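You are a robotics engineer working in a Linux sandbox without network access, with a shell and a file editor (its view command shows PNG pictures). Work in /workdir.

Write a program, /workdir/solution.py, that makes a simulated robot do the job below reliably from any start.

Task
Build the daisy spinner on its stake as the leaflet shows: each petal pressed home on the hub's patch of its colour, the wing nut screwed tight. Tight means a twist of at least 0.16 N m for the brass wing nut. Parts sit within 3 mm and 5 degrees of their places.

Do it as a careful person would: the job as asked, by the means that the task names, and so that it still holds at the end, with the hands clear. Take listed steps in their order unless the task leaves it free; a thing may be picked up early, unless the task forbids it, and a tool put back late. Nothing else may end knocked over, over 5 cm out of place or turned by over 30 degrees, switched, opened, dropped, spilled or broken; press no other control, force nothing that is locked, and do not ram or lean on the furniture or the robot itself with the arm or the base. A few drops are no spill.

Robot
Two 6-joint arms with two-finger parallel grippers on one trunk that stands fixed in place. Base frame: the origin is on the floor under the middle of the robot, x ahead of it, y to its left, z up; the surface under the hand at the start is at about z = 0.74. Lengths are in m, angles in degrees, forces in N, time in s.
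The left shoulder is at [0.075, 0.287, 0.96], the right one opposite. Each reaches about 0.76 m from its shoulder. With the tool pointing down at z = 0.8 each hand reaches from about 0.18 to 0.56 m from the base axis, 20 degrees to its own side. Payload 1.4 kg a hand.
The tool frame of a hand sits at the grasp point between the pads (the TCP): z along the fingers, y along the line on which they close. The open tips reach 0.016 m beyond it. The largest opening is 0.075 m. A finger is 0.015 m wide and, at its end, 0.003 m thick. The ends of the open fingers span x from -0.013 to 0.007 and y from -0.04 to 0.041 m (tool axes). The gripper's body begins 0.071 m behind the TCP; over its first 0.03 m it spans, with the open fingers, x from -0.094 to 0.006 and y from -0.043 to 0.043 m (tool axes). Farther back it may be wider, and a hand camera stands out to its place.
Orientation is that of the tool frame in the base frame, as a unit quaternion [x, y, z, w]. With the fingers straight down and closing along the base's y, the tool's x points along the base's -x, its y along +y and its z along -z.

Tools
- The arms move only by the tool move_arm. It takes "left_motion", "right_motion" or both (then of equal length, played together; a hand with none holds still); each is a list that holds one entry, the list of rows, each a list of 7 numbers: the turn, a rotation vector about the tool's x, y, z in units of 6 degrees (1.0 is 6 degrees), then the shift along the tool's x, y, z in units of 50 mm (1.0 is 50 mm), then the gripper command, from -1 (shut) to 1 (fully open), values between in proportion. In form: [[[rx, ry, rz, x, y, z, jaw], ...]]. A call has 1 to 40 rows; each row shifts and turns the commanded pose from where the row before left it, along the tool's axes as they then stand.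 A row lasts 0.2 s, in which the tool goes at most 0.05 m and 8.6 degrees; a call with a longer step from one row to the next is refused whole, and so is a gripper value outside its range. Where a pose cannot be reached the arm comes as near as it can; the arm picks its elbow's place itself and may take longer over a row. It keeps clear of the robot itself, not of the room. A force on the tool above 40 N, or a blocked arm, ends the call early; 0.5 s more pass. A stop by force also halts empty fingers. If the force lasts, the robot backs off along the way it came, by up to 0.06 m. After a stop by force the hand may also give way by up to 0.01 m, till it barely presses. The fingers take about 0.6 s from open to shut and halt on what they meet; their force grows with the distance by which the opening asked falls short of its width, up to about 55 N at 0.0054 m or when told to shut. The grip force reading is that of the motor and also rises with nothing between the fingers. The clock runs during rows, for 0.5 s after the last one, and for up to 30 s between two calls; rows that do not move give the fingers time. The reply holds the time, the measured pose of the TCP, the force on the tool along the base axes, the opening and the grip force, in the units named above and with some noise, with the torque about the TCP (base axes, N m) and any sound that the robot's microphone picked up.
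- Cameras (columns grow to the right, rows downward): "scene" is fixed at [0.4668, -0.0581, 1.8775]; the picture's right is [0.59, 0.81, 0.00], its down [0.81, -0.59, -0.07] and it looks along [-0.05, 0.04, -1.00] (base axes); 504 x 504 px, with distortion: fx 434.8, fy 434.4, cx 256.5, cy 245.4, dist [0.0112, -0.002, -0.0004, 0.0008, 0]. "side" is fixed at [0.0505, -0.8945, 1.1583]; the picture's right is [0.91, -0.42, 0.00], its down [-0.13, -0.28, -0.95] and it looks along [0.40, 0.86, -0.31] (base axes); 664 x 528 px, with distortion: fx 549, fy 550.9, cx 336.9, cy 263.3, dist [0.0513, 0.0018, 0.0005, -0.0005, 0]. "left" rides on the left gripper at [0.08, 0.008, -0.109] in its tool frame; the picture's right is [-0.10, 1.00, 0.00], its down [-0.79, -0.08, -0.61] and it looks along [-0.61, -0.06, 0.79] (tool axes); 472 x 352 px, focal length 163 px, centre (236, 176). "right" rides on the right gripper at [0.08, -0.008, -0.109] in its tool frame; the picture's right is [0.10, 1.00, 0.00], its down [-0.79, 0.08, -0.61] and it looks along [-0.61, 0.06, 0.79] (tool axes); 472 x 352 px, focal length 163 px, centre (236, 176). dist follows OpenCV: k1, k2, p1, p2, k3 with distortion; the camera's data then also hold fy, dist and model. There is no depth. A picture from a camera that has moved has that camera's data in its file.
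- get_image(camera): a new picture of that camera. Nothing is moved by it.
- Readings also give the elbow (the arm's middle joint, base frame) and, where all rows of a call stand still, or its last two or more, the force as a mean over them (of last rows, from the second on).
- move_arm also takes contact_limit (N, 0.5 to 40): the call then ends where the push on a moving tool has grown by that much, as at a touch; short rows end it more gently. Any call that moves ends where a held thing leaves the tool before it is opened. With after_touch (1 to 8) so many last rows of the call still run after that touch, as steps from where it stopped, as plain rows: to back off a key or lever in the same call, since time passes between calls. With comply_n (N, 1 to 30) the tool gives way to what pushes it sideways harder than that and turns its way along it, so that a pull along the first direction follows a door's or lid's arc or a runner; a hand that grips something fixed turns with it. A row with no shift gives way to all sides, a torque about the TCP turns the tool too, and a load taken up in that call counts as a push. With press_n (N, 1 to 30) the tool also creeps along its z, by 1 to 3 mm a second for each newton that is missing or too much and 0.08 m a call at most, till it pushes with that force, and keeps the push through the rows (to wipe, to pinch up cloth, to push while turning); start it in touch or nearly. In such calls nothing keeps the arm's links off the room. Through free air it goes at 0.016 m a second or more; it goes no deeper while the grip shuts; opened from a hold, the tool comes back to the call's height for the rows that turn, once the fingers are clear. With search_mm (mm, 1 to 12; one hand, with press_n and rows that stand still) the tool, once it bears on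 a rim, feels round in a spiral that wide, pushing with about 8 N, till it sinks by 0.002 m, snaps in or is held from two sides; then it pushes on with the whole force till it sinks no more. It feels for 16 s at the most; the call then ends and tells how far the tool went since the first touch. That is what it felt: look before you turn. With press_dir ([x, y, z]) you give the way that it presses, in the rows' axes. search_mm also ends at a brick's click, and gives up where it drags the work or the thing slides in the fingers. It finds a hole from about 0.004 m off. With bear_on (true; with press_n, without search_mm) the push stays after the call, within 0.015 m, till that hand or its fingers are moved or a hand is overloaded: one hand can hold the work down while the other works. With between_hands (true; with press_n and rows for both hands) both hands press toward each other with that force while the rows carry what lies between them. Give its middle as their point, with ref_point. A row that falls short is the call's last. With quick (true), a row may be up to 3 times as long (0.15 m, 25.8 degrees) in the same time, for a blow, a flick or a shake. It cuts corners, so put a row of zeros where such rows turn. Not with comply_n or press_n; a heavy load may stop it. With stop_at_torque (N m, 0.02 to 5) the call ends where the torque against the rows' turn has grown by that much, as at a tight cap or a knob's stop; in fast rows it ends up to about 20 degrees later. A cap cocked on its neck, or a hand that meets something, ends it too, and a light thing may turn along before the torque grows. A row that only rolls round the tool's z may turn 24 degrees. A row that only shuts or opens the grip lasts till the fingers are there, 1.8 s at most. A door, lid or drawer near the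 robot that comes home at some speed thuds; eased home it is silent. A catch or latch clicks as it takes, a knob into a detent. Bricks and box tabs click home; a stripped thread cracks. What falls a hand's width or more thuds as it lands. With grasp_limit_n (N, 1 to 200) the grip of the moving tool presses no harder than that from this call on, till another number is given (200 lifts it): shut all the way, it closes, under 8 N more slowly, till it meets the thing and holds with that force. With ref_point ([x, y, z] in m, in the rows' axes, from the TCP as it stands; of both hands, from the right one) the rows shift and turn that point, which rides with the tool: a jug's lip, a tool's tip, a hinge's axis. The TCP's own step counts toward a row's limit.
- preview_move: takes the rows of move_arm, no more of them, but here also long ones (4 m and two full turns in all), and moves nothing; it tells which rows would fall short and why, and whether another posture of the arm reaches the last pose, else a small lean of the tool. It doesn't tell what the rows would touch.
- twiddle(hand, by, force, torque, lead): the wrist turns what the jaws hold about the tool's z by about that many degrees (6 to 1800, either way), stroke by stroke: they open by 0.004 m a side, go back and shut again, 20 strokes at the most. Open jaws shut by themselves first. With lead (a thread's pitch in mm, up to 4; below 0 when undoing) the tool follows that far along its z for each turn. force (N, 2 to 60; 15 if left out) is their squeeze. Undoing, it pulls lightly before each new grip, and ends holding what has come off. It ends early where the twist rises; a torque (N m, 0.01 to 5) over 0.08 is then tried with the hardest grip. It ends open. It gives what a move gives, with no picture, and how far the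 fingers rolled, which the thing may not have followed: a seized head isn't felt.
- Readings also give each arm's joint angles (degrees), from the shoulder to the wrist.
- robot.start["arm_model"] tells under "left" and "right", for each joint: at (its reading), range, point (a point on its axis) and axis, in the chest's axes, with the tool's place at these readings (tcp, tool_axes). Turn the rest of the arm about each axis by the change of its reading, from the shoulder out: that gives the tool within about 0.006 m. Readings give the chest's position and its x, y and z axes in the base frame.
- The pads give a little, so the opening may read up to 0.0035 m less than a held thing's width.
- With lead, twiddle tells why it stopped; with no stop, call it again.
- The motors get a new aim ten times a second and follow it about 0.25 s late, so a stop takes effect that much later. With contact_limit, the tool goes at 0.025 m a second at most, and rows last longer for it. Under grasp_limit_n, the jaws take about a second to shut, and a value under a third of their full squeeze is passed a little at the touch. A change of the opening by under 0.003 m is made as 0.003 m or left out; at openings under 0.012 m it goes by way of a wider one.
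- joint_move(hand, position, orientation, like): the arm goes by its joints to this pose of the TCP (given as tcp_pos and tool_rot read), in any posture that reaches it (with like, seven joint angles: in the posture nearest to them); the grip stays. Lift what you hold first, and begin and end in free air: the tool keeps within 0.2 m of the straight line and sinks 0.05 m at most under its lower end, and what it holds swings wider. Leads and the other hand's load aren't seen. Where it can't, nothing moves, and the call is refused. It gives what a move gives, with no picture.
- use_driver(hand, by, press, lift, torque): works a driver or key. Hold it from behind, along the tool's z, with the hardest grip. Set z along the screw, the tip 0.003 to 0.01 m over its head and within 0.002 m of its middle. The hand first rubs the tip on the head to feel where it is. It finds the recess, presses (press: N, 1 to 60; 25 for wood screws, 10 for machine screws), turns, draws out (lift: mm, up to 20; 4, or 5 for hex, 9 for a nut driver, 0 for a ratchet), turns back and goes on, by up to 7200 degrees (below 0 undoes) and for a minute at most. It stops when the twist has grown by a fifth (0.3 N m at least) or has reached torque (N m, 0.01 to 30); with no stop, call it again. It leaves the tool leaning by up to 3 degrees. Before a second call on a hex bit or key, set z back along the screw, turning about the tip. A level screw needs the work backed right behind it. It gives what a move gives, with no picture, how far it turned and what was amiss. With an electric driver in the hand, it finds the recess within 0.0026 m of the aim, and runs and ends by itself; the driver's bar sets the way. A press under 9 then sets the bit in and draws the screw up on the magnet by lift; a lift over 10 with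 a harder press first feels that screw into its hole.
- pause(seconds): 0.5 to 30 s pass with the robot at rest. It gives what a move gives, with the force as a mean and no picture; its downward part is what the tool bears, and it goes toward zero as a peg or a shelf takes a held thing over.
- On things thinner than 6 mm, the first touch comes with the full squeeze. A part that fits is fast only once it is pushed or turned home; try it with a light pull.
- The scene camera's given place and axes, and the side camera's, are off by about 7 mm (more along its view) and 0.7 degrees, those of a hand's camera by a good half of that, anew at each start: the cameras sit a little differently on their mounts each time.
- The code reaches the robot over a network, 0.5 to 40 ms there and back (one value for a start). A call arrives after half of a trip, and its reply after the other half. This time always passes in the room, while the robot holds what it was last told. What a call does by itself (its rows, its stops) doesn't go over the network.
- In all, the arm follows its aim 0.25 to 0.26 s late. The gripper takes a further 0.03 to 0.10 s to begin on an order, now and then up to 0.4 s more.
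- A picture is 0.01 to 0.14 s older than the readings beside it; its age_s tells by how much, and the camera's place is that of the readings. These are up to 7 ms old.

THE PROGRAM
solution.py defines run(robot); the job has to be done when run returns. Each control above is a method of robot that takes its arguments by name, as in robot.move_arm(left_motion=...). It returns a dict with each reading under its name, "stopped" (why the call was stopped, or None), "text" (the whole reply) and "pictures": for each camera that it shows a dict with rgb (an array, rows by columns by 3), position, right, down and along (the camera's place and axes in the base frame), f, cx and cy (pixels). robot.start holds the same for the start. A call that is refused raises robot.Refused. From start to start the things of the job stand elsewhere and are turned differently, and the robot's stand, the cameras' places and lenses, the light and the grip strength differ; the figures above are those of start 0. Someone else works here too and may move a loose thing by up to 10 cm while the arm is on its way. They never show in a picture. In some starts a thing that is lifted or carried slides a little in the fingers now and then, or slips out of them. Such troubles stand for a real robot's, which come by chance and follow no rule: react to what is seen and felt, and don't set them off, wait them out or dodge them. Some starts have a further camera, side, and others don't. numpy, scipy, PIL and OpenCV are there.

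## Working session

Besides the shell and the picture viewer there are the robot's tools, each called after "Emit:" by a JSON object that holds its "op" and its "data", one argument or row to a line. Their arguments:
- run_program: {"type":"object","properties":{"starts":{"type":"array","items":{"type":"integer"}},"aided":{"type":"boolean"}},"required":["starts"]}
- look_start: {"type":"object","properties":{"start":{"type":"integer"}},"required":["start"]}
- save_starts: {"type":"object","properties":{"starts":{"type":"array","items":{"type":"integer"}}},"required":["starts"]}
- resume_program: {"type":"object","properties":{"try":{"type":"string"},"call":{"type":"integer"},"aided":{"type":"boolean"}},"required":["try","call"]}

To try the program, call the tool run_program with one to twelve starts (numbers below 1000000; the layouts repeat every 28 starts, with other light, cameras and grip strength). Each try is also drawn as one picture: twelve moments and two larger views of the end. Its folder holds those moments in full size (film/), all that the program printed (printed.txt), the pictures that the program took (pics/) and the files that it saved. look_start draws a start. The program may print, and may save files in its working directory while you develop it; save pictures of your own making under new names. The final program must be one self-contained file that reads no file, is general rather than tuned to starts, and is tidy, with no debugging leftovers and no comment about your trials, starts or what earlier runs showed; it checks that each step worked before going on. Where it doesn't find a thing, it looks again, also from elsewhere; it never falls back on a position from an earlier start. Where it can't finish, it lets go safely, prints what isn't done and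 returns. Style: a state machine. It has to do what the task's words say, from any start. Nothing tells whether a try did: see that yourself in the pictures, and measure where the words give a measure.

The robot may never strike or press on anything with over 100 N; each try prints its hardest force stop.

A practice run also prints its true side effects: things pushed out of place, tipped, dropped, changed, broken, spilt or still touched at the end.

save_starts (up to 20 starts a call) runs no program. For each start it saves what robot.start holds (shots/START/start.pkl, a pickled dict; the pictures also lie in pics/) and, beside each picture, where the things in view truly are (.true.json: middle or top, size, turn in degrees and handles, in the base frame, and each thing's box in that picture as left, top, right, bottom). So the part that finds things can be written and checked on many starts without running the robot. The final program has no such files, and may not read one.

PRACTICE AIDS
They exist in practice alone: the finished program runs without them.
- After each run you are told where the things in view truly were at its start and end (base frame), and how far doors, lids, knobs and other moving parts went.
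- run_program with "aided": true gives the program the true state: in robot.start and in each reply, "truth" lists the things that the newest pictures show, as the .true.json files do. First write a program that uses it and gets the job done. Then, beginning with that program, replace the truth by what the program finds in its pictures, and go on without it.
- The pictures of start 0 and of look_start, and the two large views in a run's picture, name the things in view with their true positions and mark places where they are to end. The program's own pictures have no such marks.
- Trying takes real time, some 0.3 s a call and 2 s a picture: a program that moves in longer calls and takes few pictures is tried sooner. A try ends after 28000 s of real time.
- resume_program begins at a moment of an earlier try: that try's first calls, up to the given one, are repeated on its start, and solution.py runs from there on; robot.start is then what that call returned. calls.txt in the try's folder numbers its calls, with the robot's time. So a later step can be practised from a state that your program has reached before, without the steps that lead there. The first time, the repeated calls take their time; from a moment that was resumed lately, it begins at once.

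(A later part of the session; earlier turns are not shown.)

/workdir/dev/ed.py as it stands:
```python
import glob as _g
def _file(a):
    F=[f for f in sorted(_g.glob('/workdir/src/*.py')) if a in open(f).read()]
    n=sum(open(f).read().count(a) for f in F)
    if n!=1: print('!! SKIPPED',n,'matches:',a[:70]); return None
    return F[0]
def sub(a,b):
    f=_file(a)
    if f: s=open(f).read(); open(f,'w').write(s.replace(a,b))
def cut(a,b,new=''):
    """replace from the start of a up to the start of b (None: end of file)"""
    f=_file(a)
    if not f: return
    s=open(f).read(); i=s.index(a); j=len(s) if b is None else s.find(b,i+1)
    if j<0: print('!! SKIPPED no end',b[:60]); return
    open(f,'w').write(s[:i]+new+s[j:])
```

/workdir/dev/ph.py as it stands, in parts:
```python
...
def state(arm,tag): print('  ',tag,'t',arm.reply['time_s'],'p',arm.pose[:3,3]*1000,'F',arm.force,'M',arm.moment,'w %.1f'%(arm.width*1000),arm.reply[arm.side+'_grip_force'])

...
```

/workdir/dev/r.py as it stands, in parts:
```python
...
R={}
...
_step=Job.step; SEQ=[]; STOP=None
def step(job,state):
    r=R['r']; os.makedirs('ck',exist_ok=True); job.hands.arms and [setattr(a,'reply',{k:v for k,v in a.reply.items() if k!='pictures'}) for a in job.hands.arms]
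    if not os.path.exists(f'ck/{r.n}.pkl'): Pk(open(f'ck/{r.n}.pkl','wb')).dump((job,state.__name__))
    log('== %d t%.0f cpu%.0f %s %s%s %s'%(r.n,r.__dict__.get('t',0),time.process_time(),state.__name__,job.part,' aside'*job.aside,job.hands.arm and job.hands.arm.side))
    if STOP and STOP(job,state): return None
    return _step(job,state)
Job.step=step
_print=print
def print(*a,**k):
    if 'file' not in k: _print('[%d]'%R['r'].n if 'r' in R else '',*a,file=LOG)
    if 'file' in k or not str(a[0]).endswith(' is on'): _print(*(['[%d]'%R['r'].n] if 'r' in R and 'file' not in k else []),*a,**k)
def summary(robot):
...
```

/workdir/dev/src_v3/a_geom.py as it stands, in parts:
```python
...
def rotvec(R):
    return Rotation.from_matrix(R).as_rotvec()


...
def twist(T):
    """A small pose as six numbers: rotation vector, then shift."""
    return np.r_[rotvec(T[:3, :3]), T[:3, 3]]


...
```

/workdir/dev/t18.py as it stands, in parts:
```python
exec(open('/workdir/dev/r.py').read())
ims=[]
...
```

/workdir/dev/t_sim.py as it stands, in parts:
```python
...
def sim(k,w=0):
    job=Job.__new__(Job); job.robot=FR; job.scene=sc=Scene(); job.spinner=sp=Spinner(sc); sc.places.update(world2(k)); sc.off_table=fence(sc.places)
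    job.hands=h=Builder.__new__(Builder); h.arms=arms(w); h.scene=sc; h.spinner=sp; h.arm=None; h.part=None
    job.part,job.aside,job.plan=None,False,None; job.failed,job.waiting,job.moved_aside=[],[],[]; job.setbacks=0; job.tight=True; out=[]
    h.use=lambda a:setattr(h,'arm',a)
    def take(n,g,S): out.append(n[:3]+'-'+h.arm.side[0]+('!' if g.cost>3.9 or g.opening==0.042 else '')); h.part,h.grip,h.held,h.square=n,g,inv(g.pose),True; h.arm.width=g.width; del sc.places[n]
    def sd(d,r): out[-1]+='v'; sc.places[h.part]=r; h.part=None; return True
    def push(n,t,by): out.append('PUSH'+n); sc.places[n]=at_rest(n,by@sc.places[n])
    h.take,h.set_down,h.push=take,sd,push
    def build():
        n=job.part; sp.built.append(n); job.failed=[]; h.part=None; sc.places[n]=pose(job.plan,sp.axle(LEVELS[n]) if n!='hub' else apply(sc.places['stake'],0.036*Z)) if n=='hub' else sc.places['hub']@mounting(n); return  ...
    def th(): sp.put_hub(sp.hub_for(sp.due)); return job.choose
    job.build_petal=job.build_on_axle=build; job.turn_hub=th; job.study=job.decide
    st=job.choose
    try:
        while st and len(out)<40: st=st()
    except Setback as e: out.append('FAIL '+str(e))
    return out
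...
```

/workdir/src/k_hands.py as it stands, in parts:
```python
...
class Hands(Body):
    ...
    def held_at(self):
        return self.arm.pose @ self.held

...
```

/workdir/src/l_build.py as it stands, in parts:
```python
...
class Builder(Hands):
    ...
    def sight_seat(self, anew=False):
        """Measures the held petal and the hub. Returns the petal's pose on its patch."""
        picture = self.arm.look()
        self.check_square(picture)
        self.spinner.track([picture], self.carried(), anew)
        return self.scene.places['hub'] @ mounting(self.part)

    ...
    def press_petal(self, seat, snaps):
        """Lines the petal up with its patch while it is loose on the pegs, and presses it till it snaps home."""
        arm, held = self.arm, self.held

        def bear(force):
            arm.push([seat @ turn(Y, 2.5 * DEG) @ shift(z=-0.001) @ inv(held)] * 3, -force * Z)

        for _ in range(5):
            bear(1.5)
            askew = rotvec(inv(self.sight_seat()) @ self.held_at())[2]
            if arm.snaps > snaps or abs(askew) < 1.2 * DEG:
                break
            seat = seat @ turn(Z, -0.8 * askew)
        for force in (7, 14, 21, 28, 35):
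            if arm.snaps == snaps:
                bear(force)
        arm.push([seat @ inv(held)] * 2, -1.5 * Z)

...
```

Emit:
{"op": "run_program", "data": {
  "starts": [3,14,15,24,20,1,2,6,10,12],
  "aided": true
}}

```text
start 3: the program ran to its end; ended at 1502 s after 1149 calls; force stops 0; side effects: none; picture: runs/044_start3/film.png
truly, at the start (base frame, m): spinner hub middle [0.441, 0.007, 0.752], turned -6.0 degrees; daisy centre middle [0.484, 0.207, 0.748], turned 176.0 degrees; red petal middle [0.422, -0.207, 0.768], turned -80.0 degrees; orange petal middle [0.29, 0.371, 0.748], turned 132.0 degrees; yellow petal middle [0.262, 0.017, 0.748], turned -173.0 degrees; green petal middle [0.589, 0.344, 0.748], turned -103.0 degrees; blue petal middle [0.257, -0.156, 0.748], turned -34.0 degrees; purple petal middle [0.361, 0.21, 0.748], turned 89.0 degrees; brass wing nut middle [0.215, 0.171, 0.748], turned 179.0 degrees; spinner stake middle [0.357, 0.1, 0.787], turned -90.0 degrees; right petal rack middle [0.478, -0.159, 0.754], turned -55.0 degrees; left petal rack middle [0.472, 0.346, 0.754], turned 85.0 degrees
truly, at the end (base frame, m): spinner hub middle [0.452, 0.1, 0.788], turned 62.0 degrees; daisy centre middle [0.259, 0.224, 0.748], turned 27.0 degrees; red petal middle [0.422, -0.207, 0.768], turned -80.0 degrees; orange petal middle [0.29, 0.371, 0.748], turned 132.0 degrees; yellow petal middle [0.295, -0.088, 0.748], turned 95.0 degrees; green petal middle [0.589, 0.344, 0.748], turned -103.0 degrees; blue petal middle [0.257, -0.156, 0.748], turned -34.0 degrees; purple petal middle [0.328, 0.276, 0.748], turned -28.0 degrees; brass wing nut middle [0.215, 0.171, 0.748], turned 179.0 degrees;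 left petal rack middle [0.472, 0.346, 0.754], turned 85.0 degrees
[191] build_petal: Expected `matrix` to have shape (3, 3) or (N, 3, 3), got (4, 4)
[241] build_petal: Expected `matrix` to have shape (3, 3) or (N, 3, 3), got (4, 4)
[279] build_petal: Expected `matrix` to have shape (3, 3) or (N, 3, 3), got (4, 4)
[318] build_petal: Expected `matrix` to have shape (3, 3) or (N, 3, 3), got (4, 4)
[384] build_petal: Expected `matrix` to have shape (3, 3) or (N, 3, 3), got (4, 4)
[421] build_petal: Expected `matrix` to have shape (3, 3) or (N, 3, 3), got (4, 4)
[512] build_petal: Expected `matrix` to have shape (3, 3) or (N, 3, 3), got (4, 4)
[586] build_petal: Expected `matrix` to have shape (3, 3) or (N, 3, 3), got (4, 4)
[719] build_petal: Expected `matrix` to have shape (3, 3) or (N, 3, 3), got (4, 4)
[813] build_petal: Expected `matrix` to have shape (3, 3) or (N, 3, 3), got (4, 4)
[888] build_petal: Expected `matrix` to have shape (3, 3) or (N, 3, 3), got (4, 4)
[952] build_petal: Expected `matrix` to have shape (3, 3) or (N, 3, 3), got (4, 4)
[1003] build_petal: Expected `matrix` to have shape (3, 3) or (N, 3, 3), got (4, 4)
[1051] build_petal: Expected `matrix` to have shape (3, 3) or (N, 3, 3), got (4, 4)
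[1090] build_petal: Expected `matrix` to have shape (3, 3) or (N, 3, 3), got (4, 4)
[1138] build_petal: Expected `matrix` to have shape (3, 3) or (N, 3, 3), got (4, 4)
[1148] not done: not built in are yellow, orange, red, purple, blue, green, centre, nut
y 85/182/-47/33 o 238/-6/-47/70 r -363/-118/-27/-142 p -196/180/-47/-90 b 36/-301/-47/-96 g -358/6/-47/-165 nutz -82
cpu 171 mem 192

start 14: the program ran to its end; ended at 1529 s after 1154 calls; force stops 0; side effects: none; picture: runs/044_start14/film.png
truly, at the start (base frame, m): spinner hub middle [0.351, 0.3, 0.752], turned 54.0 degrees; daisy centre middle [0.365, -0.057, 0.748], turned -101.0 degrees; red petal middle [0.323, -0.069, 0.748], turned 116.0 degrees; orange petal middle [0.684, 0.106, 0.748], turned 165.0 degrees; yellow petal middle [0.399, -0.237, 0.76], turned -106.0 degrees; green petal middle [0.554, 0.404, 0.75], turned 108.0 degrees; blue petal middle [0.544, -0.267, 0.75], turned 77.0 degrees; purple petal middle [0.546, 0.143, 0.748], turned 67.0 degrees; brass wing nut middle [0.538, -0.077, 0.748], turned 49.0 degrees; right petal rack middle [0.413, -0.195, 0.754], turned -92.0 degrees; spinner stake middle [0.458, 0.05, 0.787], turned -90.0 degrees; left petal rack middle [0.543, 0.305, 0.754], turned 101.0 degrees
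truly, at the end (base frame, m): spinner hub middle [0.563, 0.05, 0.788], turned 60.0 degrees; daisy centre middle [0.365, -0.057, 0.748], turned -101.0 degrees; red petal middle [0.323, -0.068, 0.748], turned 116.0 degrees; orange petal middle [0.474, 0.404, 0.748], turned -180.0 degrees; yellow petal middle [0.369, 0.266, 0.748], turned 125.0 degrees; green petal middle [0.554, 0.404, 0.75], turned 108.0 degrees; blue petal middle [0.544, -0.267, 0.75], turned 77.0 degrees; purple petal middle [0.391, 0.13, 0.748], turned 120.0 degrees; brass wing nut middle [0.402, 0.385, 0.748], turned 179.0 degrees
[167] decide: there is no way to get hold of the orange
[173] decide: there is no way to get hold of the orange
[179] decide: there is no way to get hold of the orange
[185] decide: there is no way to get hold of the orange
[191] decide: there is no way to get hold of the orange
[213] decide: there is no way to get hold of the orange
[219] decide: there is no way to get hold of the orange
[225] decide: there is no way to get hold of the orange
[254] take: the orange is not where it was
[269] take: the fingers did not get down beside the orange
[422] build_petal: Expected `matrix` to have shape (3, 3) or (N, 3, 3), got (4, 4)
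[465] build_petal: Expected `matrix` to have shape (3, 3) or (N, 3, 3), got (4, 4)
[505] build_petal: Expected `matrix` to have shape (3, 3) or (N, 3, 3), got (4, 4)
[567] build_petal: Expected `matrix` to have shape (3, 3) or (N, 3, 3), got (4, 4)
[657] build_petal: Expected `matrix` to have shape (3, 3) or (N, 3, 3), got (4, 4)
[719] build_petal: Expected `matrix` to have shape (3, 3) or (N, 3, 3), got (4, 4)
[750] build_petal: the hub was not seen where it should be
[779] build_petal: the hub was not seen where it should be
[833] build_petal: the hub was not seen where it should be
[876] build_petal: Expected `matrix` to have shape (3, 3) or (N, 3, 3), got (4, 4)
[916] build_petal: Expected `matrix` to have shape (3, 3) or (N, 3, 3), got (4, 4)
[961] build_petal: Expected `matrix` to have shape (3, 3) or (N, 3, 3), got (4, 4)
[992] build_petal: the hub was not seen where it should be
[1043] build_petal: Expected `matrix` to have shape (3, 3) or (N, 3, 3), got (4, 4)
[1110] build_petal: Expected `matrix` to have shape (3, 3) or (N, 3, 3), got (4, 4)
[1143] build_petal: the hub was not seen where it should be
[1153] not done: not built in are yellow, orange, red, purple, blue, green, centre, nut
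y 116/-216/-47/65 o 273/-100/-47/120 r -300/149/-47/56 p -250/80/-47/60 b 187/-175/-45/17 g -380/-185/-45/48 nutz -82
cpu 158 mem 331

start 15: the program ran to its end; ended at 1395 s after 1026 calls; force stops 0; side effects: none; picture: runs/044_start15/film.png
truly, at the start (base frame, m): spinner hub middle [0.379, 0.274, 0.752], turned -48.0 degrees; daisy centre middle [0.337, -0.106, 0.748], turned 163.0 degrees; red petal middle [0.623, -0.096, 0.748], turned 36.0 degrees; orange petal middle [0.693, 0.04, 0.748], turned 1.0 degrees; yellow petal middle [0.385, -0.289, 0.748], turned 80.0 degrees; green petal middle [0.586, 0.295, 0.749], turned 163.0 degrees; blue petal middle [0.371, -0.173, 0.748], turned 100.0 degrees; purple petal middle [0.405, 0.089, 0.748], turned -126.0 degrees; brass wing nut middle [0.478, -0.081, 0.748], turned 28.0 degrees; spinner stake middle [0.458, 0.0, 0.787], turned -90.0 degrees; right petal rack middle [0.55, -0.23, 0.754], turned -90.0 degrees; left petal rack middle [0.592, 0.21, 0.754], turned 66.0 degrees
truly, at the end (base frame, m): spinner hub middle [0.56, 0.0, 0.788], turned 58.0 degrees; daisy centre middle [0.337, -0.106, 0.748], turned 163.0 degrees; red petal middle [0.447, -0.368, 0.748], turned -86.0 degrees; orange petal middle [0.529, -0.383, 0.748], turned 20.0 degrees; yellow petal middle [0.348, -0.317, 0.748], turned 153.0 degrees; green petal middle [0.586, 0.295, 0.749], turned 163.0 degrees; blue petal middle [0.371, -0.173, 0.748], turned 100.0 degrees; purple petal middle [0.371, 0.106, 0.748], turned -87.0 degrees; brass wing nut middle [0.415, -0.108, 0.752], turned 167.0 degrees
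[315] build_petal: Expected `matrix` to have shape (3, 3) or (N, 3, 3), got (4, 4)
[370] build_petal: the hub was not seen where it should be
[455] build_petal: Expected `matrix` to have shape (3, 3) or (N, 3, 3), got (4, 4)
[498] build_petal: Expected `matrix` to have shape (3, 3) or (N, 3, 3), got (4, 4)
[530] build_petal: the hub was not seen where it should be
[568] build_petal: Expected `matrix` to have shape (3, 3) or (N, 3, 3), got (4, 4)
[617] build_petal: Expected `matrix` to have shape (3, 3) or (N, 3, 3), got (4, 4)
[660] build_petal: Expected `matrix` to have shape (3, 3) or (N, 3, 3), got (4, 4)
[709] build_petal: Expected `matrix` to have shape (3, 3) or (N, 3, 3), got (4, 4)
[747] build_petal: Expected `matrix` to have shape (3, 3) or (N, 3, 3), got (4, 4)
[798] build_petal: Expected `matrix` to have shape (3, 3) or (N, 3, 3), got (4, 4)
[835] build_petal: Expected `matrix` to have shape (3, 3) or (N, 3, 3), got (4, 4)
[876] build_petal: Expected `matrix` to have shape (3, 3) or (N, 3, 3), got (4, 4)
[921] build_petal: Expected `matrix` to have shape (3, 3) or (N, 3, 3), got (4, 4)
[973] build_petal: Expected `matrix` to have shape (3, 3) or (N, 3, 3), got (4, 4)
[1015] build_petal: Expected `matrix` to have shape (3, 3) or (N, 3, 3), got (4, 4)
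[1025] not done: not built in are yellow, orange, red, purple, blue, green, centre, nut
y 123/324/-47/95 o -402/207/-47/-38 r -450/-99/-47/-144 p -271/99/-47/-145 b -14/-248/-47/42 g -342/-134/-46/105 nutz -78
cpu 155 mem 319

start 24: the program ran to its end; ended at 1265 s after 941 calls; force stops 0; side effects: none; picture: runs/044_start24/film.png
truly, at the start (base frame, m): spinner hub middle [0.208, 0.193, 0.752], turned 86.0 degrees; daisy centre middle [0.238, 0.327, 0.748], turned 61.0 degrees; red petal middle [0.353, -0.002, 0.748], turned 134.0 degrees; orange petal middle [0.53, 0.205, 0.748], turned 174.0 degrees; yellow petal middle [0.543, -0.107, 0.748], turned 0.0 degrees; green petal middle [0.36, 0.376, 0.771], turned -96.0 degrees; blue petal middle [0.206, -0.079, 0.748], turned -2.0 degrees; purple petal middle [0.471, 0.451, 0.751], turned 120.0 degrees; brass wing nut middle [0.364, 0.151, 0.748], turned 166.0 degrees; spinner stake middle [0.307, 0.1, 0.787], turned -90.0 degrees; right petal rack middle [0.4, -0.13, 0.754], turned -90.0 degrees; left petal rack middle [0.421, 0.361, 0.754], turned 84.0 degrees; daisy spinner leaflet middle [0.704, 0.234, 0.873], turned -92.0 degrees
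truly, at the end (base frame, m): spinner hub middle [0.417, 0.101, 0.788], turned 121.0 degrees; daisy centre middle [0.238, 0.327, 0.748], turned 61.0 degrees; red petal middle [0.27, -0.088, 0.748], turned 93.0 degrees; orange petal middle [0.444, -0.316, 0.746], turned -178.0 degrees; yellow petal middle [0.379, 0.033, 0.792], turned 120.0 degrees; green petal middle [0.361, 0.378, 0.771], turned -95.0 degrees; blue petal middle [0.206, -0.079, 0.748], turned -2.0 degrees; purple petal middle [0.472, 0.451, 0.751], turned 120.0 degrees; brass wing nut middle [0.333, 0.262, 0.752], turned 31.0 degrees; left petal rack middle [0.421, 0.362, 0.754], turned 84.0 degrees
[138] take: the hub is not where it was
[202] build_petal: Expected `matrix` to have shape (3, 3) or (N, 3, 3), got (4, 4)
[283] build_petal: Expected `matrix` to have shape (3, 3) or (N, 3, 3), got (4, 4)
[313] build_petal: the right arm was stopped: stopped in row 16 (right hand): the held thing left the tool; the commanded pose is now the measured one
[331] take: the fingers did not get down beside the orange
[345] take: the fingers did not get down beside the orange
[378] build_petal: Expected `matrix` to have shape (3, 3) or (N, 3, 3), got (4, 4)
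[404] take: the fingers did not get down beside the orange
[422] take: the fingers did not get down beside the orange
[483] build_petal: Expected `matrix` to have shape (3, 3) or (N, 3, 3), got (4, 4)
[555] take: the fingers did not get down beside the orange
[656] build_petal: Expected `matrix` to have shape (3, 3) or (N, 3, 3), got (4, 4)
[696] build_petal: Expected `matrix` to have shape (3, 3) or (N, 3, 3), got (4, 4)
[744] build_petal: Expected `matrix` to have shape (3, 3) or (N, 3, 3), got (4, 4)
[783] build_petal: Expected `matrix` to have shape (3, 3) or (N, 3, 3), got (4, 4)
[840] build_petal: Expected `matrix` to have shape (3, 3) or (N, 3, 3), got (4, 4)
[892] build_petal: Expected `matrix` to have shape (3, 3) or (N, 3, 3), got (4, 4)
[930] build_petal: Expected `matrix` to have shape (3, 3) or (N, 3, 3), got (4, 4)
[940] not done: not built in are orange, red, purple, blue, green, centre, nut
y -0/-0/-3/-1 o -98/417/-49/61 r -164/223/-47/-28 p 255/122/-44/-1 b -292/-176/-47/-123 g -344/95/-24/144 nutz -78
cpu 128 mem 331

start 20: the program ran to its end; ended at 1579 s after 1235 calls; force stops 0; side effects: none; picture: runs/044_start20/film.png
truly, at the start (base frame, m): spinner hub middle [0.253, 0.057, 0.752], turned -101.0 degrees; daisy centre middle [0.521, -0.268, 0.748], turned -140.0 degrees; red petal middle [0.511, 0.204, 0.748], turned 145.0 degrees; orange petal middle [0.389, 0.167, 0.748], turned 144.0 degrees; yellow petal middle [0.597, -0.119, 0.771], turned -161.0 degrees; green petal middle [0.218, 0.286, 0.771], turned -77.0 degrees; blue petal middle [0.599, 0.13, 0.748], turned 141.0 degrees; purple petal middle [0.459, -0.025, 0.748], turned 43.0 degrees; brass wing nut middle [0.481, -0.226, 0.748], turned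 45.0 degrees; spinner stake middle [0.394, 0.041, 0.787], turned -45.0 degrees; left petal rack middle [0.28, 0.291, 0.754], turned 103.0 degrees; right petal rack middle [0.631, -0.068, 0.754], turned -41.0 degrees; daisy spinner leaflet middle [0.657, 0.316, 0.873], turned -47.0 degrees
truly, at the end (base frame, m): spinner hub middle [0.475, 0.122, 0.788], turned 159.0 degrees; daisy centre middle [0.521, -0.268, 0.748], turned -140.0 degrees; red petal middle [0.288, 0.512, 0.748], turned -177.0 degrees; orange petal middle [0.256, 0.047, 0.748], turned 34.0 degrees; yellow petal middle [0.487, 0.045, 0.792], turned 158.0 degrees; green petal middle [0.218, 0.286, 0.771], turned -77.0 degrees; blue petal middle [0.404, 0.449, 0.748], turned -149.0 degrees; purple petal middle [0.368, -0.066, 0.748], turned 88.0 degrees; brass wing nut middle [0.481, -0.226, 0.748], turned 45.0 degrees; clay pot middle [0.297, 0.764, 0.795], turned -45.0 degrees; left petal rack middle [0.28, 0.291, 0.754], turned 103.0 degrees
[253] build_petal: Expected `matrix` to have shape (3, 3) or (N, 3, 3), got (4, 4)
[309] build_petal: Expected `matrix` to have shape (3, 3) or (N, 3, 3), got (4, 4)
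[356] build_petal: Expected `matrix` to have shape (3, 3) or (N, 3, 3), got (4, 4)
[416] build_petal: Expected `matrix` to have shape (3, 3) or (N, 3, 3), got (4, 4)
[465] build_petal: Expected `matrix` to have shape (3, 3) or (N, 3, 3), got (4, 4)
[515] build_petal: Expected `matrix` to have shape (3, 3) or (N, 3, 3), got (4, 4)
[585] build_petal: Expected `matrix` to have shape (3, 3) or (N, 3, 3), got (4, 4)
[623] build_petal: Expected `matrix` to have shape (3, 3) or (N, 3, 3), got (4, 4)
[705] build_petal: Expected `matrix` to have shape (3, 3) or (N, 3, 3), got (4, 4)
[751] build_petal: Expected `matrix` to have shape (3, 3) or (N, 3, 3), got (4, 4)
[838] build_petal: Expected `matrix` to have shape (3, 3) or (N, 3, 3), got (4, 4)
[879] build_petal: Expected `matrix` to have shape (3, 3) or (N, 3, 3), got (4, 4)
[927] build_petal: Expected `matrix` to have shape (3, 3) or (N, 3, 3), got (4, 4)
[1051] build_petal: Expected `matrix` to have shape (3, 3) or (N, 3, 3), got (4, 4)
[1088] build_petal: Expected `matrix` to have shape (3, 3) or (N, 3, 3), got (4, 4)
[1140] build_petal: Expected `matrix` to have shape (3, 3) or (N, 3, 3), got (4, 4)
[1183] build_petal: Expected `matrix` to have shape (3, 3) or (N, 3, 3), got (4, 4)
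[1223] build_petal: Expected `matrix` to have shape (3, 3) or (N, 3, 3), got (4, 4)
[1234] not done: not built in are orange, red, purple, blue, green, centre, nut
y -0/-0/-3/-1 o 139/-80/-47/-125 r 236/-297/-47/24 p -247/135/-47/-71 b 73/299/-47/52 g -377/61/-24/124 nutz -82
cpu 141 mem 191

start 1: the program ran to its end; ended at 2597 s after 1945 calls; force stops 0; side effects: none; picture: runs/044_start1/film.png
truly, at the start (base frame, m): spinner hub middle [0.305, 0.17, 0.752], turned -129.0 degrees; daisy centre middle [0.557, -0.079, 0.748], turned 40.0 degrees; red petal middle [0.498, -0.153, 0.749], turned -162.0 degrees; orange petal middle [0.428, 0.317, 0.771], turned 30.0 degrees; yellow petal middle [0.267, -0.277, 0.748], turned -82.0 degrees; green petal middle [0.224, 0.346, 0.748], turned 52.0 degrees; blue petal middle [0.381, -0.054, 0.748], turned 83.0 degrees; purple petal middle [0.427, 0.143, 0.748], turned -10.0 degrees; brass wing nut middle [0.28, -0.118, 0.748], turned -73.0 degrees; spinner stake middle [0.358, 0.05, 0.787], turned -90.0 degrees; right petal rack middle [0.427, -0.229, 0.754], turned -99.0 degrees; left petal rack middle [0.365, 0.309, 0.754], turned 90.0 degrees; daisy spinner leaflet middle [0.724, 0.12, 0.873], turned -93.0 degrees
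truly, at the end (base frame, m): spinner hub middle [0.453, 0.051, 0.788], turned 174.0 degrees; daisy centre middle [0.242, 0.101, 0.748], turned 98.0 degrees; red petal middle [0.276, 0.175, 0.748], turned -148.0 degrees; orange petal middle [0.407, -0.011, 0.793], turned 173.0 degrees; yellow petal middle [0.487, -0.019, 0.793], turned 175.0 degrees; green petal middle [0.224, 0.346, 0.748], turned 52.0 degrees; blue petal middle [0.326, -0.129, 0.748], turned -177.0 degrees; purple petal middle [0.562, 0.306, 0.748], turned 151.0 degrees; brass wing nut middle [0.275, -0.075, 0.748], turned 1.0 degrees; left petal rack middle [0.364, 0.309, 0.754], turned 89.0 degrees
or (N, 3, 3), got (4, 4)
[544] build_petal: Expected `matrix` to have shape (3, 3) or (N, 3, 3), got (4, 4)
[584] build_petal: Expected `matrix` to have shape (3, 3) or (N, 3, 3), got (4, 4)
[660] build_petal: the hub was not seen where it should be
[705] build_petal: Expected `matrix` to have shape (3, 3) or (N, 3, 3), got (4, 4)
[756] build_petal: Expected `matrix` to have shape (3, 3) or (N, 3, 3), got (4, 4)
[799] build_petal: Expected `matrix` to have shape (3, 3) or (N, 3, 3), got (4, 4)
[846] build_petal: Expected `matrix` to have shape (3, 3) or (N, 3, 3), got (4, 4)
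[888] build_petal: Expected `matrix` to have shape (3, 3) or (N, 3, 3), got (4, 4)
[948] build_petal: Expected `matrix` to have shape (3, 3) or (N, 3, 3), got (4, 4)
[1006] build_petal: Expected `matrix` to have shape (3, 3) or (N, 3, 3), got (4, 4)
[1052] build_petal: Expected `matrix` to have shape (3, 3) or (N, 3, 3), got (4, 4)
[1069] take: the orange is not where it was
[1153] build_petal: Expected `matrix` to have shape (3, 3) or (N, 3, 3), got (4, 4)
[1211] build_petal: Expected `matrix` to have shape (3, 3) or (N, 3, 3), got (4, 4)
[1249] build_petal: Expected `matrix` to have shape (3, 3) or (N, 3, 3), got (4, 4)
[1291] build_petal: Expected `matrix` to have shape (3, 3) or (N, 3, 3), got (4, 4)
[1329] build_petal: Expected `matrix` to have shape (3, 3) or (N, 3, 3), got (4, 4)
[1367] build_petal: Expected `matrix` to have shape (3, 3) or (N, 3, 3), got (4, 4)
[1403] build_petal: Expected `matrix` to have shape (3, 3) or (N, 3, 3), got (4, 4)
[1446] build_petal: Expected `matrix` to have shape (3, 3) or (N, 3, 3), got (4, 4)
[1484] build_petal: Expected `matrix` to have shape (3, 3) or (N, 3, 3), got (4, 4)
[1666] build_petal: Expected `matrix` to have shape (3, 3) or (N, 3, 3), got (4, 4)
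[1704] build_petal: Expected `matrix` to have shape (3, 3) or (N, 3, 3), got (4, 4)
[1773] build_petal: Expected `matrix` to have shape (3, 3) or (N, 3, 3), got (4, 4)
[1811] build_petal: Expected `matrix` to have shape (3, 3) or (N, 3, 3), got (4, 4)
[1858] build_petal: Expected `matrix` to have shape (3, 3) or (N, 3, 3), got (4, 4)
[1896] build_petal: Expected `matrix` to have shape (3, 3) or (N, 3, 3), got (4, 4)
[1934] build_petal: Expected `matrix` to have shape (3, 3) or (N, 3, 3), got (4, 4)
[1944] not done: not built in are red, purple, blue, green, centre, nut
y -0/3/-2/1 o -1/-1/-2/-1 r 111/-105/-47/38 p 111/-203/-47/-23 b -298/-3/-47/9 g -337/269/-47/-122 nutz -82
cpu 243 mem 328

start 2: the program ran to its end; ended at 1578 s after 1197 calls; force stops 0; side effects: none; picture: runs/044_start2/film.png
truly, at the start (base frame, m): spinner hub middle [0.283, 0.261, 0.752], turned -97.0 degrees; daisy centre middle [0.36, -0.097, 0.748], turned 41.0 degrees; red petal middle [0.551, -0.08, 0.748], turned -178.0 degrees; orange petal middle [0.573, 0.092, 0.748], turned 158.0 degrees; yellow petal middle [0.475, -0.341, 0.748], turned 99.0 degrees; green petal middle [0.26, 0.118, 0.748], turned 41.0 degrees; blue petal middle [0.45, 0.093, 0.749], turned 20.0 degrees; purple petal middle [0.552, 0.295, 0.76], turned -167.0 degrees; brass wing nut middle [0.277, -0.18, 0.748], turned -81.0 degrees; spinner stake middle [0.358, 0.0, 0.787], turned -90.0 degrees; right petal rack middle [0.521, -0.236, 0.754], turned -92.0 degrees; left petal rack middle [0.531, 0.252, 0.754], turned 90.0 degrees
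truly, at the end (base frame, m): spinner hub middle [0.468, 0.001, 0.788], turned 117.0 degrees; daisy centre middle [0.348, 0.191, 0.748], turned -135.0 degrees; red petal middle [0.355, -0.38, 0.748], turned 152.0 degrees; orange petal middle [0.271, 0.226, 0.748], turned -176.0 degrees; yellow petal middle [0.425, -0.064, 0.792], turned 115.0 degrees; green petal middle [0.26, 0.118, 0.748], turned 41.0 degrees; blue petal middle [0.376, 0.297, 0.748], turned 35.0 degrees; purple petal middle [0.552, 0.295, 0.76], turned -167.0 degrees; brass wing nut middle [0.277, -0.18, 0.748], turned -81.0 degrees
[222] build_petal: Expected `matrix` to have shape (3, 3) or (N, 3, 3), got (4, 4)
[260] build_petal: Expected `matrix` to have shape (3, 3) or (N, 3, 3), got (4, 4)
[292] build_petal: the hub was not seen where it should be
[349] build_petal: Expected `matrix` to have shape (3, 3) or (N, 3, 3), got (4, 4)
[400] build_petal: Expected `matrix` to have shape (3, 3) or (N, 3, 3), got (4, 4)
[441] build_petal: Expected `matrix` to have shape (3, 3) or (N, 3, 3), got (4, 4)
[480] build_petal: Expected `matrix` to have shape (3, 3) or (N, 3, 3), got (4, 4)
[577] build_petal: Expected `matrix` to have shape (3, 3) or (N, 3, 3), got (4, 4)
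[623] build_petal: Expected `matrix` to have shape (3, 3) or (N, 3, 3), got (4, 4)
[667] build_petal: Expected `matrix` to have shape (3, 3) or (N, 3, 3), got (4, 4)
[706] build_petal: Expected `matrix` to have shape (3, 3) or (N, 3, 3), got (4, 4)
[771] build_petal: Expected `matrix` to have shape (3, 3) or (N, 3, 3), got (4, 4)
[832] build_petal: Expected `matrix` to have shape (3, 3) or (N, 3, 3), got (4, 4)
[904] build_petal: Expected `matrix` to have shape (3, 3) or (N, 3, 3), got (4, 4)
[947] build_petal: Expected `matrix` to have shape (3, 3) or (N, 3, 3), got (4, 4)
[1000] build_petal: Expected `matrix` to have shape (3, 3) or (N, 3, 3), got (4, 4)
[1108] build_petal: Expected `matrix` to have shape (3, 3) or (N, 3, 3), got (4, 4)
[1146] build_petal: Expected `matrix` to have shape (3, 3) or (N, 3, 3), got (4, 4)
[1186] build_petal: Expected `matrix` to have shape (3, 3) or (N, 3, 3), got (4, 4)
[1196] not done: not built in are orange, red, purple, blue, green, centre, nut
y -0/-1/-3/-2 o 131/-214/-47/67 r -366/274/-47/35 p 214/90/-35/76 b -185/291/-47/-82 g -277/-132/-47/-76 nutz -82
cpu 164 mem 195

start 6: the program ran to its end; ended at 1593 s after 1188 calls; force stops 0; side effects: none; picture: runs/044_start6/film.png
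truly, at the start (base frame, m): spinner hub middle [0.388, 0.053, 0.752], turned 1.0 degrees; daisy centre middle [0.534, -0.163, 0.748], turned 122.0 degrees; red petal middle [0.459, -0.336, 0.752], turned 40.0 degrees; orange petal middle [0.577, -0.014, 0.748], turned 158.0 degrees; yellow petal middle [0.373, -0.146, 0.748], turned -4.0 degrees; green petal middle [0.3, 0.211, 0.748], turned -83.0 degrees; blue petal middle [0.539, -0.176, 0.763], turned 72.0 degrees; purple petal middle [0.438, 0.258, 0.756], turned 143.0 degrees; brass wing nut middle [0.299, 0.058, 0.748], turned -136.0 degrees; right petal rack middle [0.335, -0.332, 0.754], turned -83.0 degrees; spinner stake middle [0.358, -0.05, 0.787], turned -90.0 degrees; left petal rack middle [0.419, 0.199, 0.754], turned 99.0 degrees
truly, at the end (base frame, m): spinner hub middle [0.458, -0.049, 0.788], turned 119.0 degrees; daisy centre middle [0.348, -0.218, 0.748], turned -58.0 degrees; red petal middle [0.459, -0.336, 0.752], turned 40.0 degrees; orange petal middle [0.544, 0.288, 0.748], turned 65.0 degrees; yellow petal middle [0.421, -0.117, 0.792], turned 121.0 degrees; green petal middle [0.3, 0.211, 0.748], turned -83.0 degrees; blue petal middle [0.289, -0.126, 0.748], turned -116.0 degrees; purple petal middle [0.438, 0.258, 0.756], turned 143.0 degrees; brass wing nut middle [0.299, 0.058, 0.748], turned -136.0 degrees; right petal rack middle [0.335, -0.332, 0.754], turned -83.0 degrees
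[243] build_petal: Expected `matrix` to have shape (3, 3) or (N, 3, 3), got (4, 4)
[289] build_petal: Expected `matrix` to have shape (3, 3) or (N, 3, 3), got (4, 4)
[330] build_petal: Expected `matrix` to have shape (3, 3) or (N, 3, 3), got (4, 4)
[369] build_petal: Expected `matrix` to have shape (3, 3) or (N, 3, 3), got (4, 4)
[408] build_petal: Expected `matrix` to have shape (3, 3) or (N, 3, 3), got (4, 4)
[449] build_petal: Expected `matrix` to have shape (3, 3) or (N, 3, 3), got (4, 4)
[487] build_petal: Expected `matrix` to have shape (3, 3) or (N, 3, 3), got (4, 4)
[527] build_petal: Expected `matrix` to have shape (3, 3) or (N, 3, 3), got (4, 4)
[572] build_petal: Expected `matrix` to have shape (3, 3) or (N, 3, 3), got (4, 4)
[612] build_petal: Expected `matrix` to have shape (3, 3) or (N, 3, 3), got (4, 4)
[650] build_petal: Expected `matrix` to have shape (3, 3) or (N, 3, 3), got (4, 4)
[737] build_petal: the orange petal did not go over its pegs
[776] build_petal: Expected `matrix` to have shape (3, 3) or (N, 3, 3), got (4, 4)
[815] build_petal: Expected `matrix` to have shape (3, 3) or (N, 3, 3), got (4, 4)
[850] build_petal: Expected `matrix` to have shape (3, 3) or (N, 3, 3), got (4, 4)
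[891] build_petal: Expected `matrix` to have shape (3, 3) or (N, 3, 3), got (4, 4)
[936] build_petal: Expected `matrix` to have shape (3, 3) or (N, 3, 3), got (4, 4)
[974] build_petal: Expected `matrix` to have shape (3, 3) or (N, 3, 3), got (4, 4)
[1014] build_petal: Expected `matrix` to have shape (3, 3) or (N, 3, 3), got (4, 4)
[1055] build_petal: Expected `matrix` to have shape (3, 3) or (N, 3, 3), got (4, 4)
[1096] build_petal: Expected `matrix` to have shape (3, 3) or (N, 3, 3), got (4, 4)
[1141] build_petal: Expected `matrix` to have shape (3, 3) or (N, 3, 3), got (4, 4)
[1177] build_petal: Expected `matrix` to have shape (3, 3) or (N, 3, 3), got (4, 4)
[1187] not done: not built in are orange, red, purple, blue, green, centre, nut
y -1/3/-3/2 o -158/-338/-47/-54 r -330/138/-43/-79 p 175/175/-39/24 b -246/-80/-47/125 g -382/-12/-47/158 nutz -82
cpu 123 mem 191

start 10: the program ran to its end; ended at 2559 s after 1799 calls; force stops 0; side effects: none; picture: runs/044_start10/film.png
truly, at the start (base frame, m): spinner hub middle [0.241, 0.267, 0.752], turned 129.0 degrees; daisy centre middle [0.383, -0.062, 0.748], turned 4.0 degrees; red petal middle [0.593, 0.005, 0.748], turned -96.0 degrees; orange petal middle [0.585, 0.268, 0.748], turned 5.0 degrees; yellow petal middle [0.256, -0.15, 0.748], turned 105.0 degrees; green petal middle [0.389, 0.377, 0.75], turned 54.0 degrees; blue petal middle [0.447, -0.257, 0.763], turned 36.0 degrees; purple petal middle [0.459, 0.149, 0.748], turned 89.0 degrees; brass wing nut middle [0.511, -0.036, 0.748], turned -135.0 degrees; spinner stake middle [0.357, 0.05, 0.787], turned -90.0 degrees; left petal rack middle [0.417, 0.272, 0.754], turned 92.0 degrees; right petal rack middle [0.459, -0.213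, 0.754], turned -69.0 degrees
truly, at the end (base frame, m): spinner hub middle [0.446, 0.051, 0.788], turned 119.0 degrees; daisy centre middle [0.263, 0.107, 0.748], turned -24.0 degrees; red petal middle [0.308, 0.383, 0.748], turned -149.0 degrees; orange petal middle [0.241, 0.225, 0.748], turned -146.0 degrees; yellow petal middle [0.407, -0.016, 0.792], turned 118.0 degrees; green petal middle [0.39, 0.378, 0.75], turned 54.0 degrees; blue petal middle [0.447, -0.257, 0.763], turned 36.0 degrees; purple petal middle [0.24, -0.035, 0.748], turned -28.0 degrees; brass wing nut middle [0.379, -0.358, 0.752], turned -179.0 degrees; left petal rack middle [0.418, 0.273, 0.754], turned 92.0 degrees
manded pose is now the measured one
[298] build_petal: Expected `matrix` to have shape (3, 3) or (N, 3, 3), got (4, 4)
[339] build_petal: Expected `matrix` to have shape (3, 3) or (N, 3, 3), got (4, 4)
[377] build_petal: Expected `matrix` to have shape (3, 3) or (N, 3, 3), got (4, 4)
[447] build_petal: Expected `matrix` to have shape (3, 3) or (N, 3, 3), got (4, 4)
[487] build_petal: Expected `matrix` to have shape (3, 3) or (N, 3, 3), got (4, 4)
[525] build_petal: Expected `matrix` to have shape (3, 3) or (N, 3, 3), got (4, 4)
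[599] build_petal: Expected `matrix` to have shape (3, 3) or (N, 3, 3), got (4, 4)
[644] build_petal: Expected `matrix` to have shape (3, 3) or (N, 3, 3), got (4, 4)
[681] build_petal: Expected `matrix` to have shape (3, 3) or (N, 3, 3), got (4, 4)
[721] build_petal: Expected `matrix` to have shape (3, 3) or (N, 3, 3), got (4, 4)
[782] build_petal: Expected `matrix` to have shape (3, 3) or (N, 3, 3), got (4, 4)
[829] build_petal: Expected `matrix` to have shape (3, 3) or (N, 3, 3), got (4, 4)
[867] build_petal: Expected `matrix` to have shape (3, 3) or (N, 3, 3), got (4, 4)
[906] build_petal: Expected `matrix` to have shape (3, 3) or (N, 3, 3), got (4, 4)
[945] build_petal: Expected `matrix` to have shape (3, 3) or (N, 3, 3), got (4, 4)
[1010] build_petal: Expected `matrix` to have shape (3, 3) or (N, 3, 3), got (4, 4)
[1047] build_petal: Expected `matrix` to have shape (3, 3) or (N, 3, 3), got (4, 4)
[1085] build_petal: Expected `matrix` to have shape (3, 3) or (N, 3, 3), got (4, 4)
[1191] build_petal: Expected `matrix` to have shape (3, 3) or (N, 3, 3), got (4, 4)
[1231] build_petal: Expected `matrix` to have shape (3, 3) or (N, 3, 3), got (4, 4)
[1270] build_petal: Expected `matrix` to have shape (3, 3) or (N, 3, 3), got (4, 4)
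[1332] build_petal: Expected `matrix` to have shape (3, 3) or (N, 3, 3), got (4, 4)
[1579] build_petal: Expected `matrix` to have shape (3, 3) or (N, 3, 3), got (4, 4)
[1642] build_petal: Expected `matrix` to have shape (3, 3) or (N, 3, 3), got (4, 4)
[1689] build_petal: Expected `matrix` to have shape (3, 3) or (N, 3, 3), got (4, 4)
[1748] build_petal: Expected `matrix` to have shape (3, 3) or (N, 3, 3), got (4, 4)
[1788] build_petal: Expected `matrix` to have shape (3, 3) or (N, 3, 3), got (4, 4)
[1798] not done: not built in are orange, red, purple, blue, green, centre, nut
y -0/1/-3/-1 o 130/-170/-47/95 r 279/-40/-47/92 p -258/132/-47/-147 b -72/-308/-32/-83 g -391/110/-45/-65 nutz -78
cpu 278 mem 323

start 12: the program ran to its end; ended at 1598 s after 1223 calls; force stops 0; side effects: none; picture: runs/044_start12/film.png
truly, at the start (base frame, m): spinner hub middle [0.399, 0.327, 0.752], turned 101.0 degrees; daisy centre middle [0.305, -0.279, 0.748], turned 94.0 degrees; red petal middle [0.588, -0.064, 0.748], turned 75.0 degrees; orange petal middle [0.334, 0.145, 0.748], turned -141.0 degrees; yellow petal middle [0.406, -0.325, 0.754], turned -178.0 degrees; green petal middle [0.453, -0.085, 0.748], turned 141.0 degrees; blue petal middle [0.527, -0.342, 0.749], turned -46.0 degrees; purple petal middle [0.633, 0.128, 0.749], turned -1.0 degrees; brass wing nut middle [0.33, -0.097, 0.748], turned -179.0 degrees; right petal rack middle [0.486, -0.26, 0.754], turned -94.0 degrees; spinner stake middle [0.408, 0.0, 0.787], turned -90.0 degrees; left petal rack middle [0.509, 0.186, 0.754], turned 100.0 degrees
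truly, at the end (base frame, m): spinner hub middle [0.512, 0.0, 0.788], turned 64.0 degrees; daisy centre middle [0.305, -0.279, 0.748], turned 94.0 degrees; red petal middle [0.339, -0.189, 0.748], turned -60.0 degrees; orange petal middle [0.334, 0.145, 0.748], turned -141.0 degrees; yellow petal middle [0.362, 0.25, 0.748], turned -28.0 degrees; green petal middle [0.277, 0.095, 0.748], turned -88.0 degrees; blue petal middle [0.527, -0.342, 0.749], turned -46.0 degrees; purple petal middle [0.296, 0.247, 0.748], turned -29.0 degrees; brass wing nut middle [0.33, -0.097, 0.748], turned -179.0 degrees
[220] build_petal: Expected `matrix` to have shape (3, 3) or (N, 3, 3), got (4, 4)
[266] build_petal: Expected `matrix` to have shape (3, 3) or (N, 3, 3), got (4, 4)
[339] build_petal: Expected `matrix` to have shape (3, 3) or (N, 3, 3), got (4, 4)
[423] build_petal: Expected `matrix` to have shape (3, 3) or (N, 3, 3), got (4, 4)
[484] build_petal: Expected `matrix` to have shape (3, 3) or (N, 3, 3), got (4, 4)
[590] build_petal: Expected `matrix` to have shape (3, 3) or (N, 3, 3), got (4, 4)
[653] build_petal: Expected `matrix` to have shape (3, 3) or (N, 3, 3), got (4, 4)
[698] build_petal: Expected `matrix` to have shape (3, 3) or (N, 3, 3), got (4, 4)
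[741] build_petal: Expected `matrix` to have shape (3, 3) or (N, 3, 3), got (4, 4)
[779] build_petal: Expected `matrix` to have shape (3, 3) or (N, 3, 3), got (4, 4)
[819] build_petal: Expected `matrix` to have shape (3, 3) or (N, 3, 3), got (4, 4)
[881] build_petal: Expected `matrix` to have shape (3, 3) or (N, 3, 3), got (4, 4)
[1060] build_petal: Expected `matrix` to have shape (3, 3) or (N, 3, 3), got (4, 4)
[1112] build_petal: Expected `matrix` to have shape (3, 3) or (N, 3, 3), got (4, 4)
[1172] build_petal: Expected `matrix` to have shape (3, 3) or (N, 3, 3), got (4, 4)
[1212] build_petal: Expected `matrix` to have shape (3, 3) or (N, 3, 3), got (4, 4)
[1222] not done: not built in are yellow, orange, red, purple, blue, green, centre, nut
y 54/-260/-47/-92 o 142/66/-47/155 r -324/73/-47/-124 p -276/261/-47/-93 b 214/-179/-46/-110 g -60/-253/-47/-152 nutz -82
cpu 172 mem 194
```

```bash
cd /workdir; python3 - <<'EOF'
exec(open('/workdir/dev/ed.py').read())
sub("askew = rotvec(inv(self.sight_seat()) @ self.held_at())[2]","askew = twist(inv(self.sight_seat()) @ self.held_at())[2]")
s=open('dev/r.py').read()
s=s.replace("    return _step(job,state)\n","""    def guarded():
        try: return state()
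        except (ValueError,LookupError,cv2.error) as e:
            if isinstance(e,job.robot.Refused): raise
            raise RuntimeError('BUG') from e
    guarded.__name__=state.__name__
    return _step(job,guarded)
""")
s=s.replace("""    if 'file' in k or not str(a[0]).endswith(' is on'): _print(""","""    R['np']=R.get('np',0)+('file' not in k and not str(a[0]).endswith(' is on'))
    if 'file' in k or not str(a[0]).endswith(' is on') and (R['np']<8 or str(a[0]).startswith(('not done','the daisy'))): _print(""")
open('dev/r.py','w').write(s)
s=open('dev/t_sim.py').read().replace("job.setbacks=0;","job.setbacks=job.handlings=0;"); open('dev/t_sim.py','w').write(s)
EOF
grep -n "Refused" dev/d.py dev/h.py | head -3; grep -v "Expected" runs/044_start*/log.txt | grep -E "\] [a-z_]+: " | sed 's/runs.044_//; s/.log.txt//' | cut -c1-130; cat dev/lg.sh
```

```text
dev/h.py:20:    def __init__(s,r): s.r=r; s.start=r.start; s.Refused=r.Refused; s.n=0; s.truth={t['name']:t for t in r.start.get('truth',[])}; s.last=None
start1:[333] build_petal: the hub was not seen where it should be
start1:[660] build_petal: the hub was not seen where it should be
start1:[1069] take: the orange is not where it was
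start10:[93] carry: the left arm was stopped: stopped in row 4 (left hand): the held thing left the tool; the commanded pose is no
start10:[138] take: the left arm was stopped: stopped in row 6 (left hand): the held thing left the tool; the commanded pose is no
start10:[141] carry: the nut has slipped out of the fingers
start10:[210] build_on_axle: the left arm was stopped: stopped in row 10 (left hand): the held thing left the tool; the commanded 
start10:[268] take: the left arm was stopped: stopped in row 6 (left hand): the held thing left the tool; the commanded pose is no
start14:[167] decide: there is no way to get hold of the orange
start14:[173] decide: there is no way to get hold of the orange
start14:[179] decide: there is no way to get hold of the orange
start14:[185] decide: there is no way to get hold of the orange
start14:[191] decide: there is no way to get hold of the orange
start14:[213] decide: there is no way to get hold of the orange
start14:[219] decide: there is no way to get hold of the orange
start14:[225] decide: there is no way to get hold of the orange
start14:[254] take: the orange is not where it was
start14:[269] take: the fingers did not get down beside the orange
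start14:[750] build_petal: the hub was not seen where it should be
start14:[779] build_petal: the hub was not seen where it should be
start14:[833] build_petal: the hub was not seen where it should be
start14:[992] build_petal: the hub was not seen where it should be
start14:[1143] build_petal: the hub was not seen where it should be
start15:[370] build_petal: the hub was not seen where it should be
start15:[530] build_petal: the hub was not seen where it should be
start2:[292] build_petal: the hub was not seen where it should be
start24:[138] take: the hub is not where it was
start24:[313] build_petal: the right arm was stopped: stopped in row 16 (right hand): the held thing left the tool; the commanded 
start24:[331] take: the fingers did not get down beside the orange
start24:[345] take: the fingers did not get down beside the orange
start24:[404] take: the fingers did not get down beside the orange
start24:[422] take: the fingers did not get down beside the orange
start24:[555] take: the fingers did not get down beside the orange
start6:[737] build_petal: the orange petal did not go over its pegs
#!/bin/bash
# lg.sh run from to [grep -v pattern]: log lines between two call numbers
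awk -v a=$2 -v b=$3 '{ if (match($0,/^== [0-9]+/)) n=substr($0,4,RLENGTH-3)+0; else if (match($0,/\[[0-9]+\]/)) n=substr($0,RSTART+1,RLENGTH-2)+0; if (n>=a && n<=b) print }' /workdir/runs/$1/log.txt | grep -v "${4:-^\$}" | sed 's/  */ /g; s/\[ /[/g' | cut -c1-${W:-170}
```

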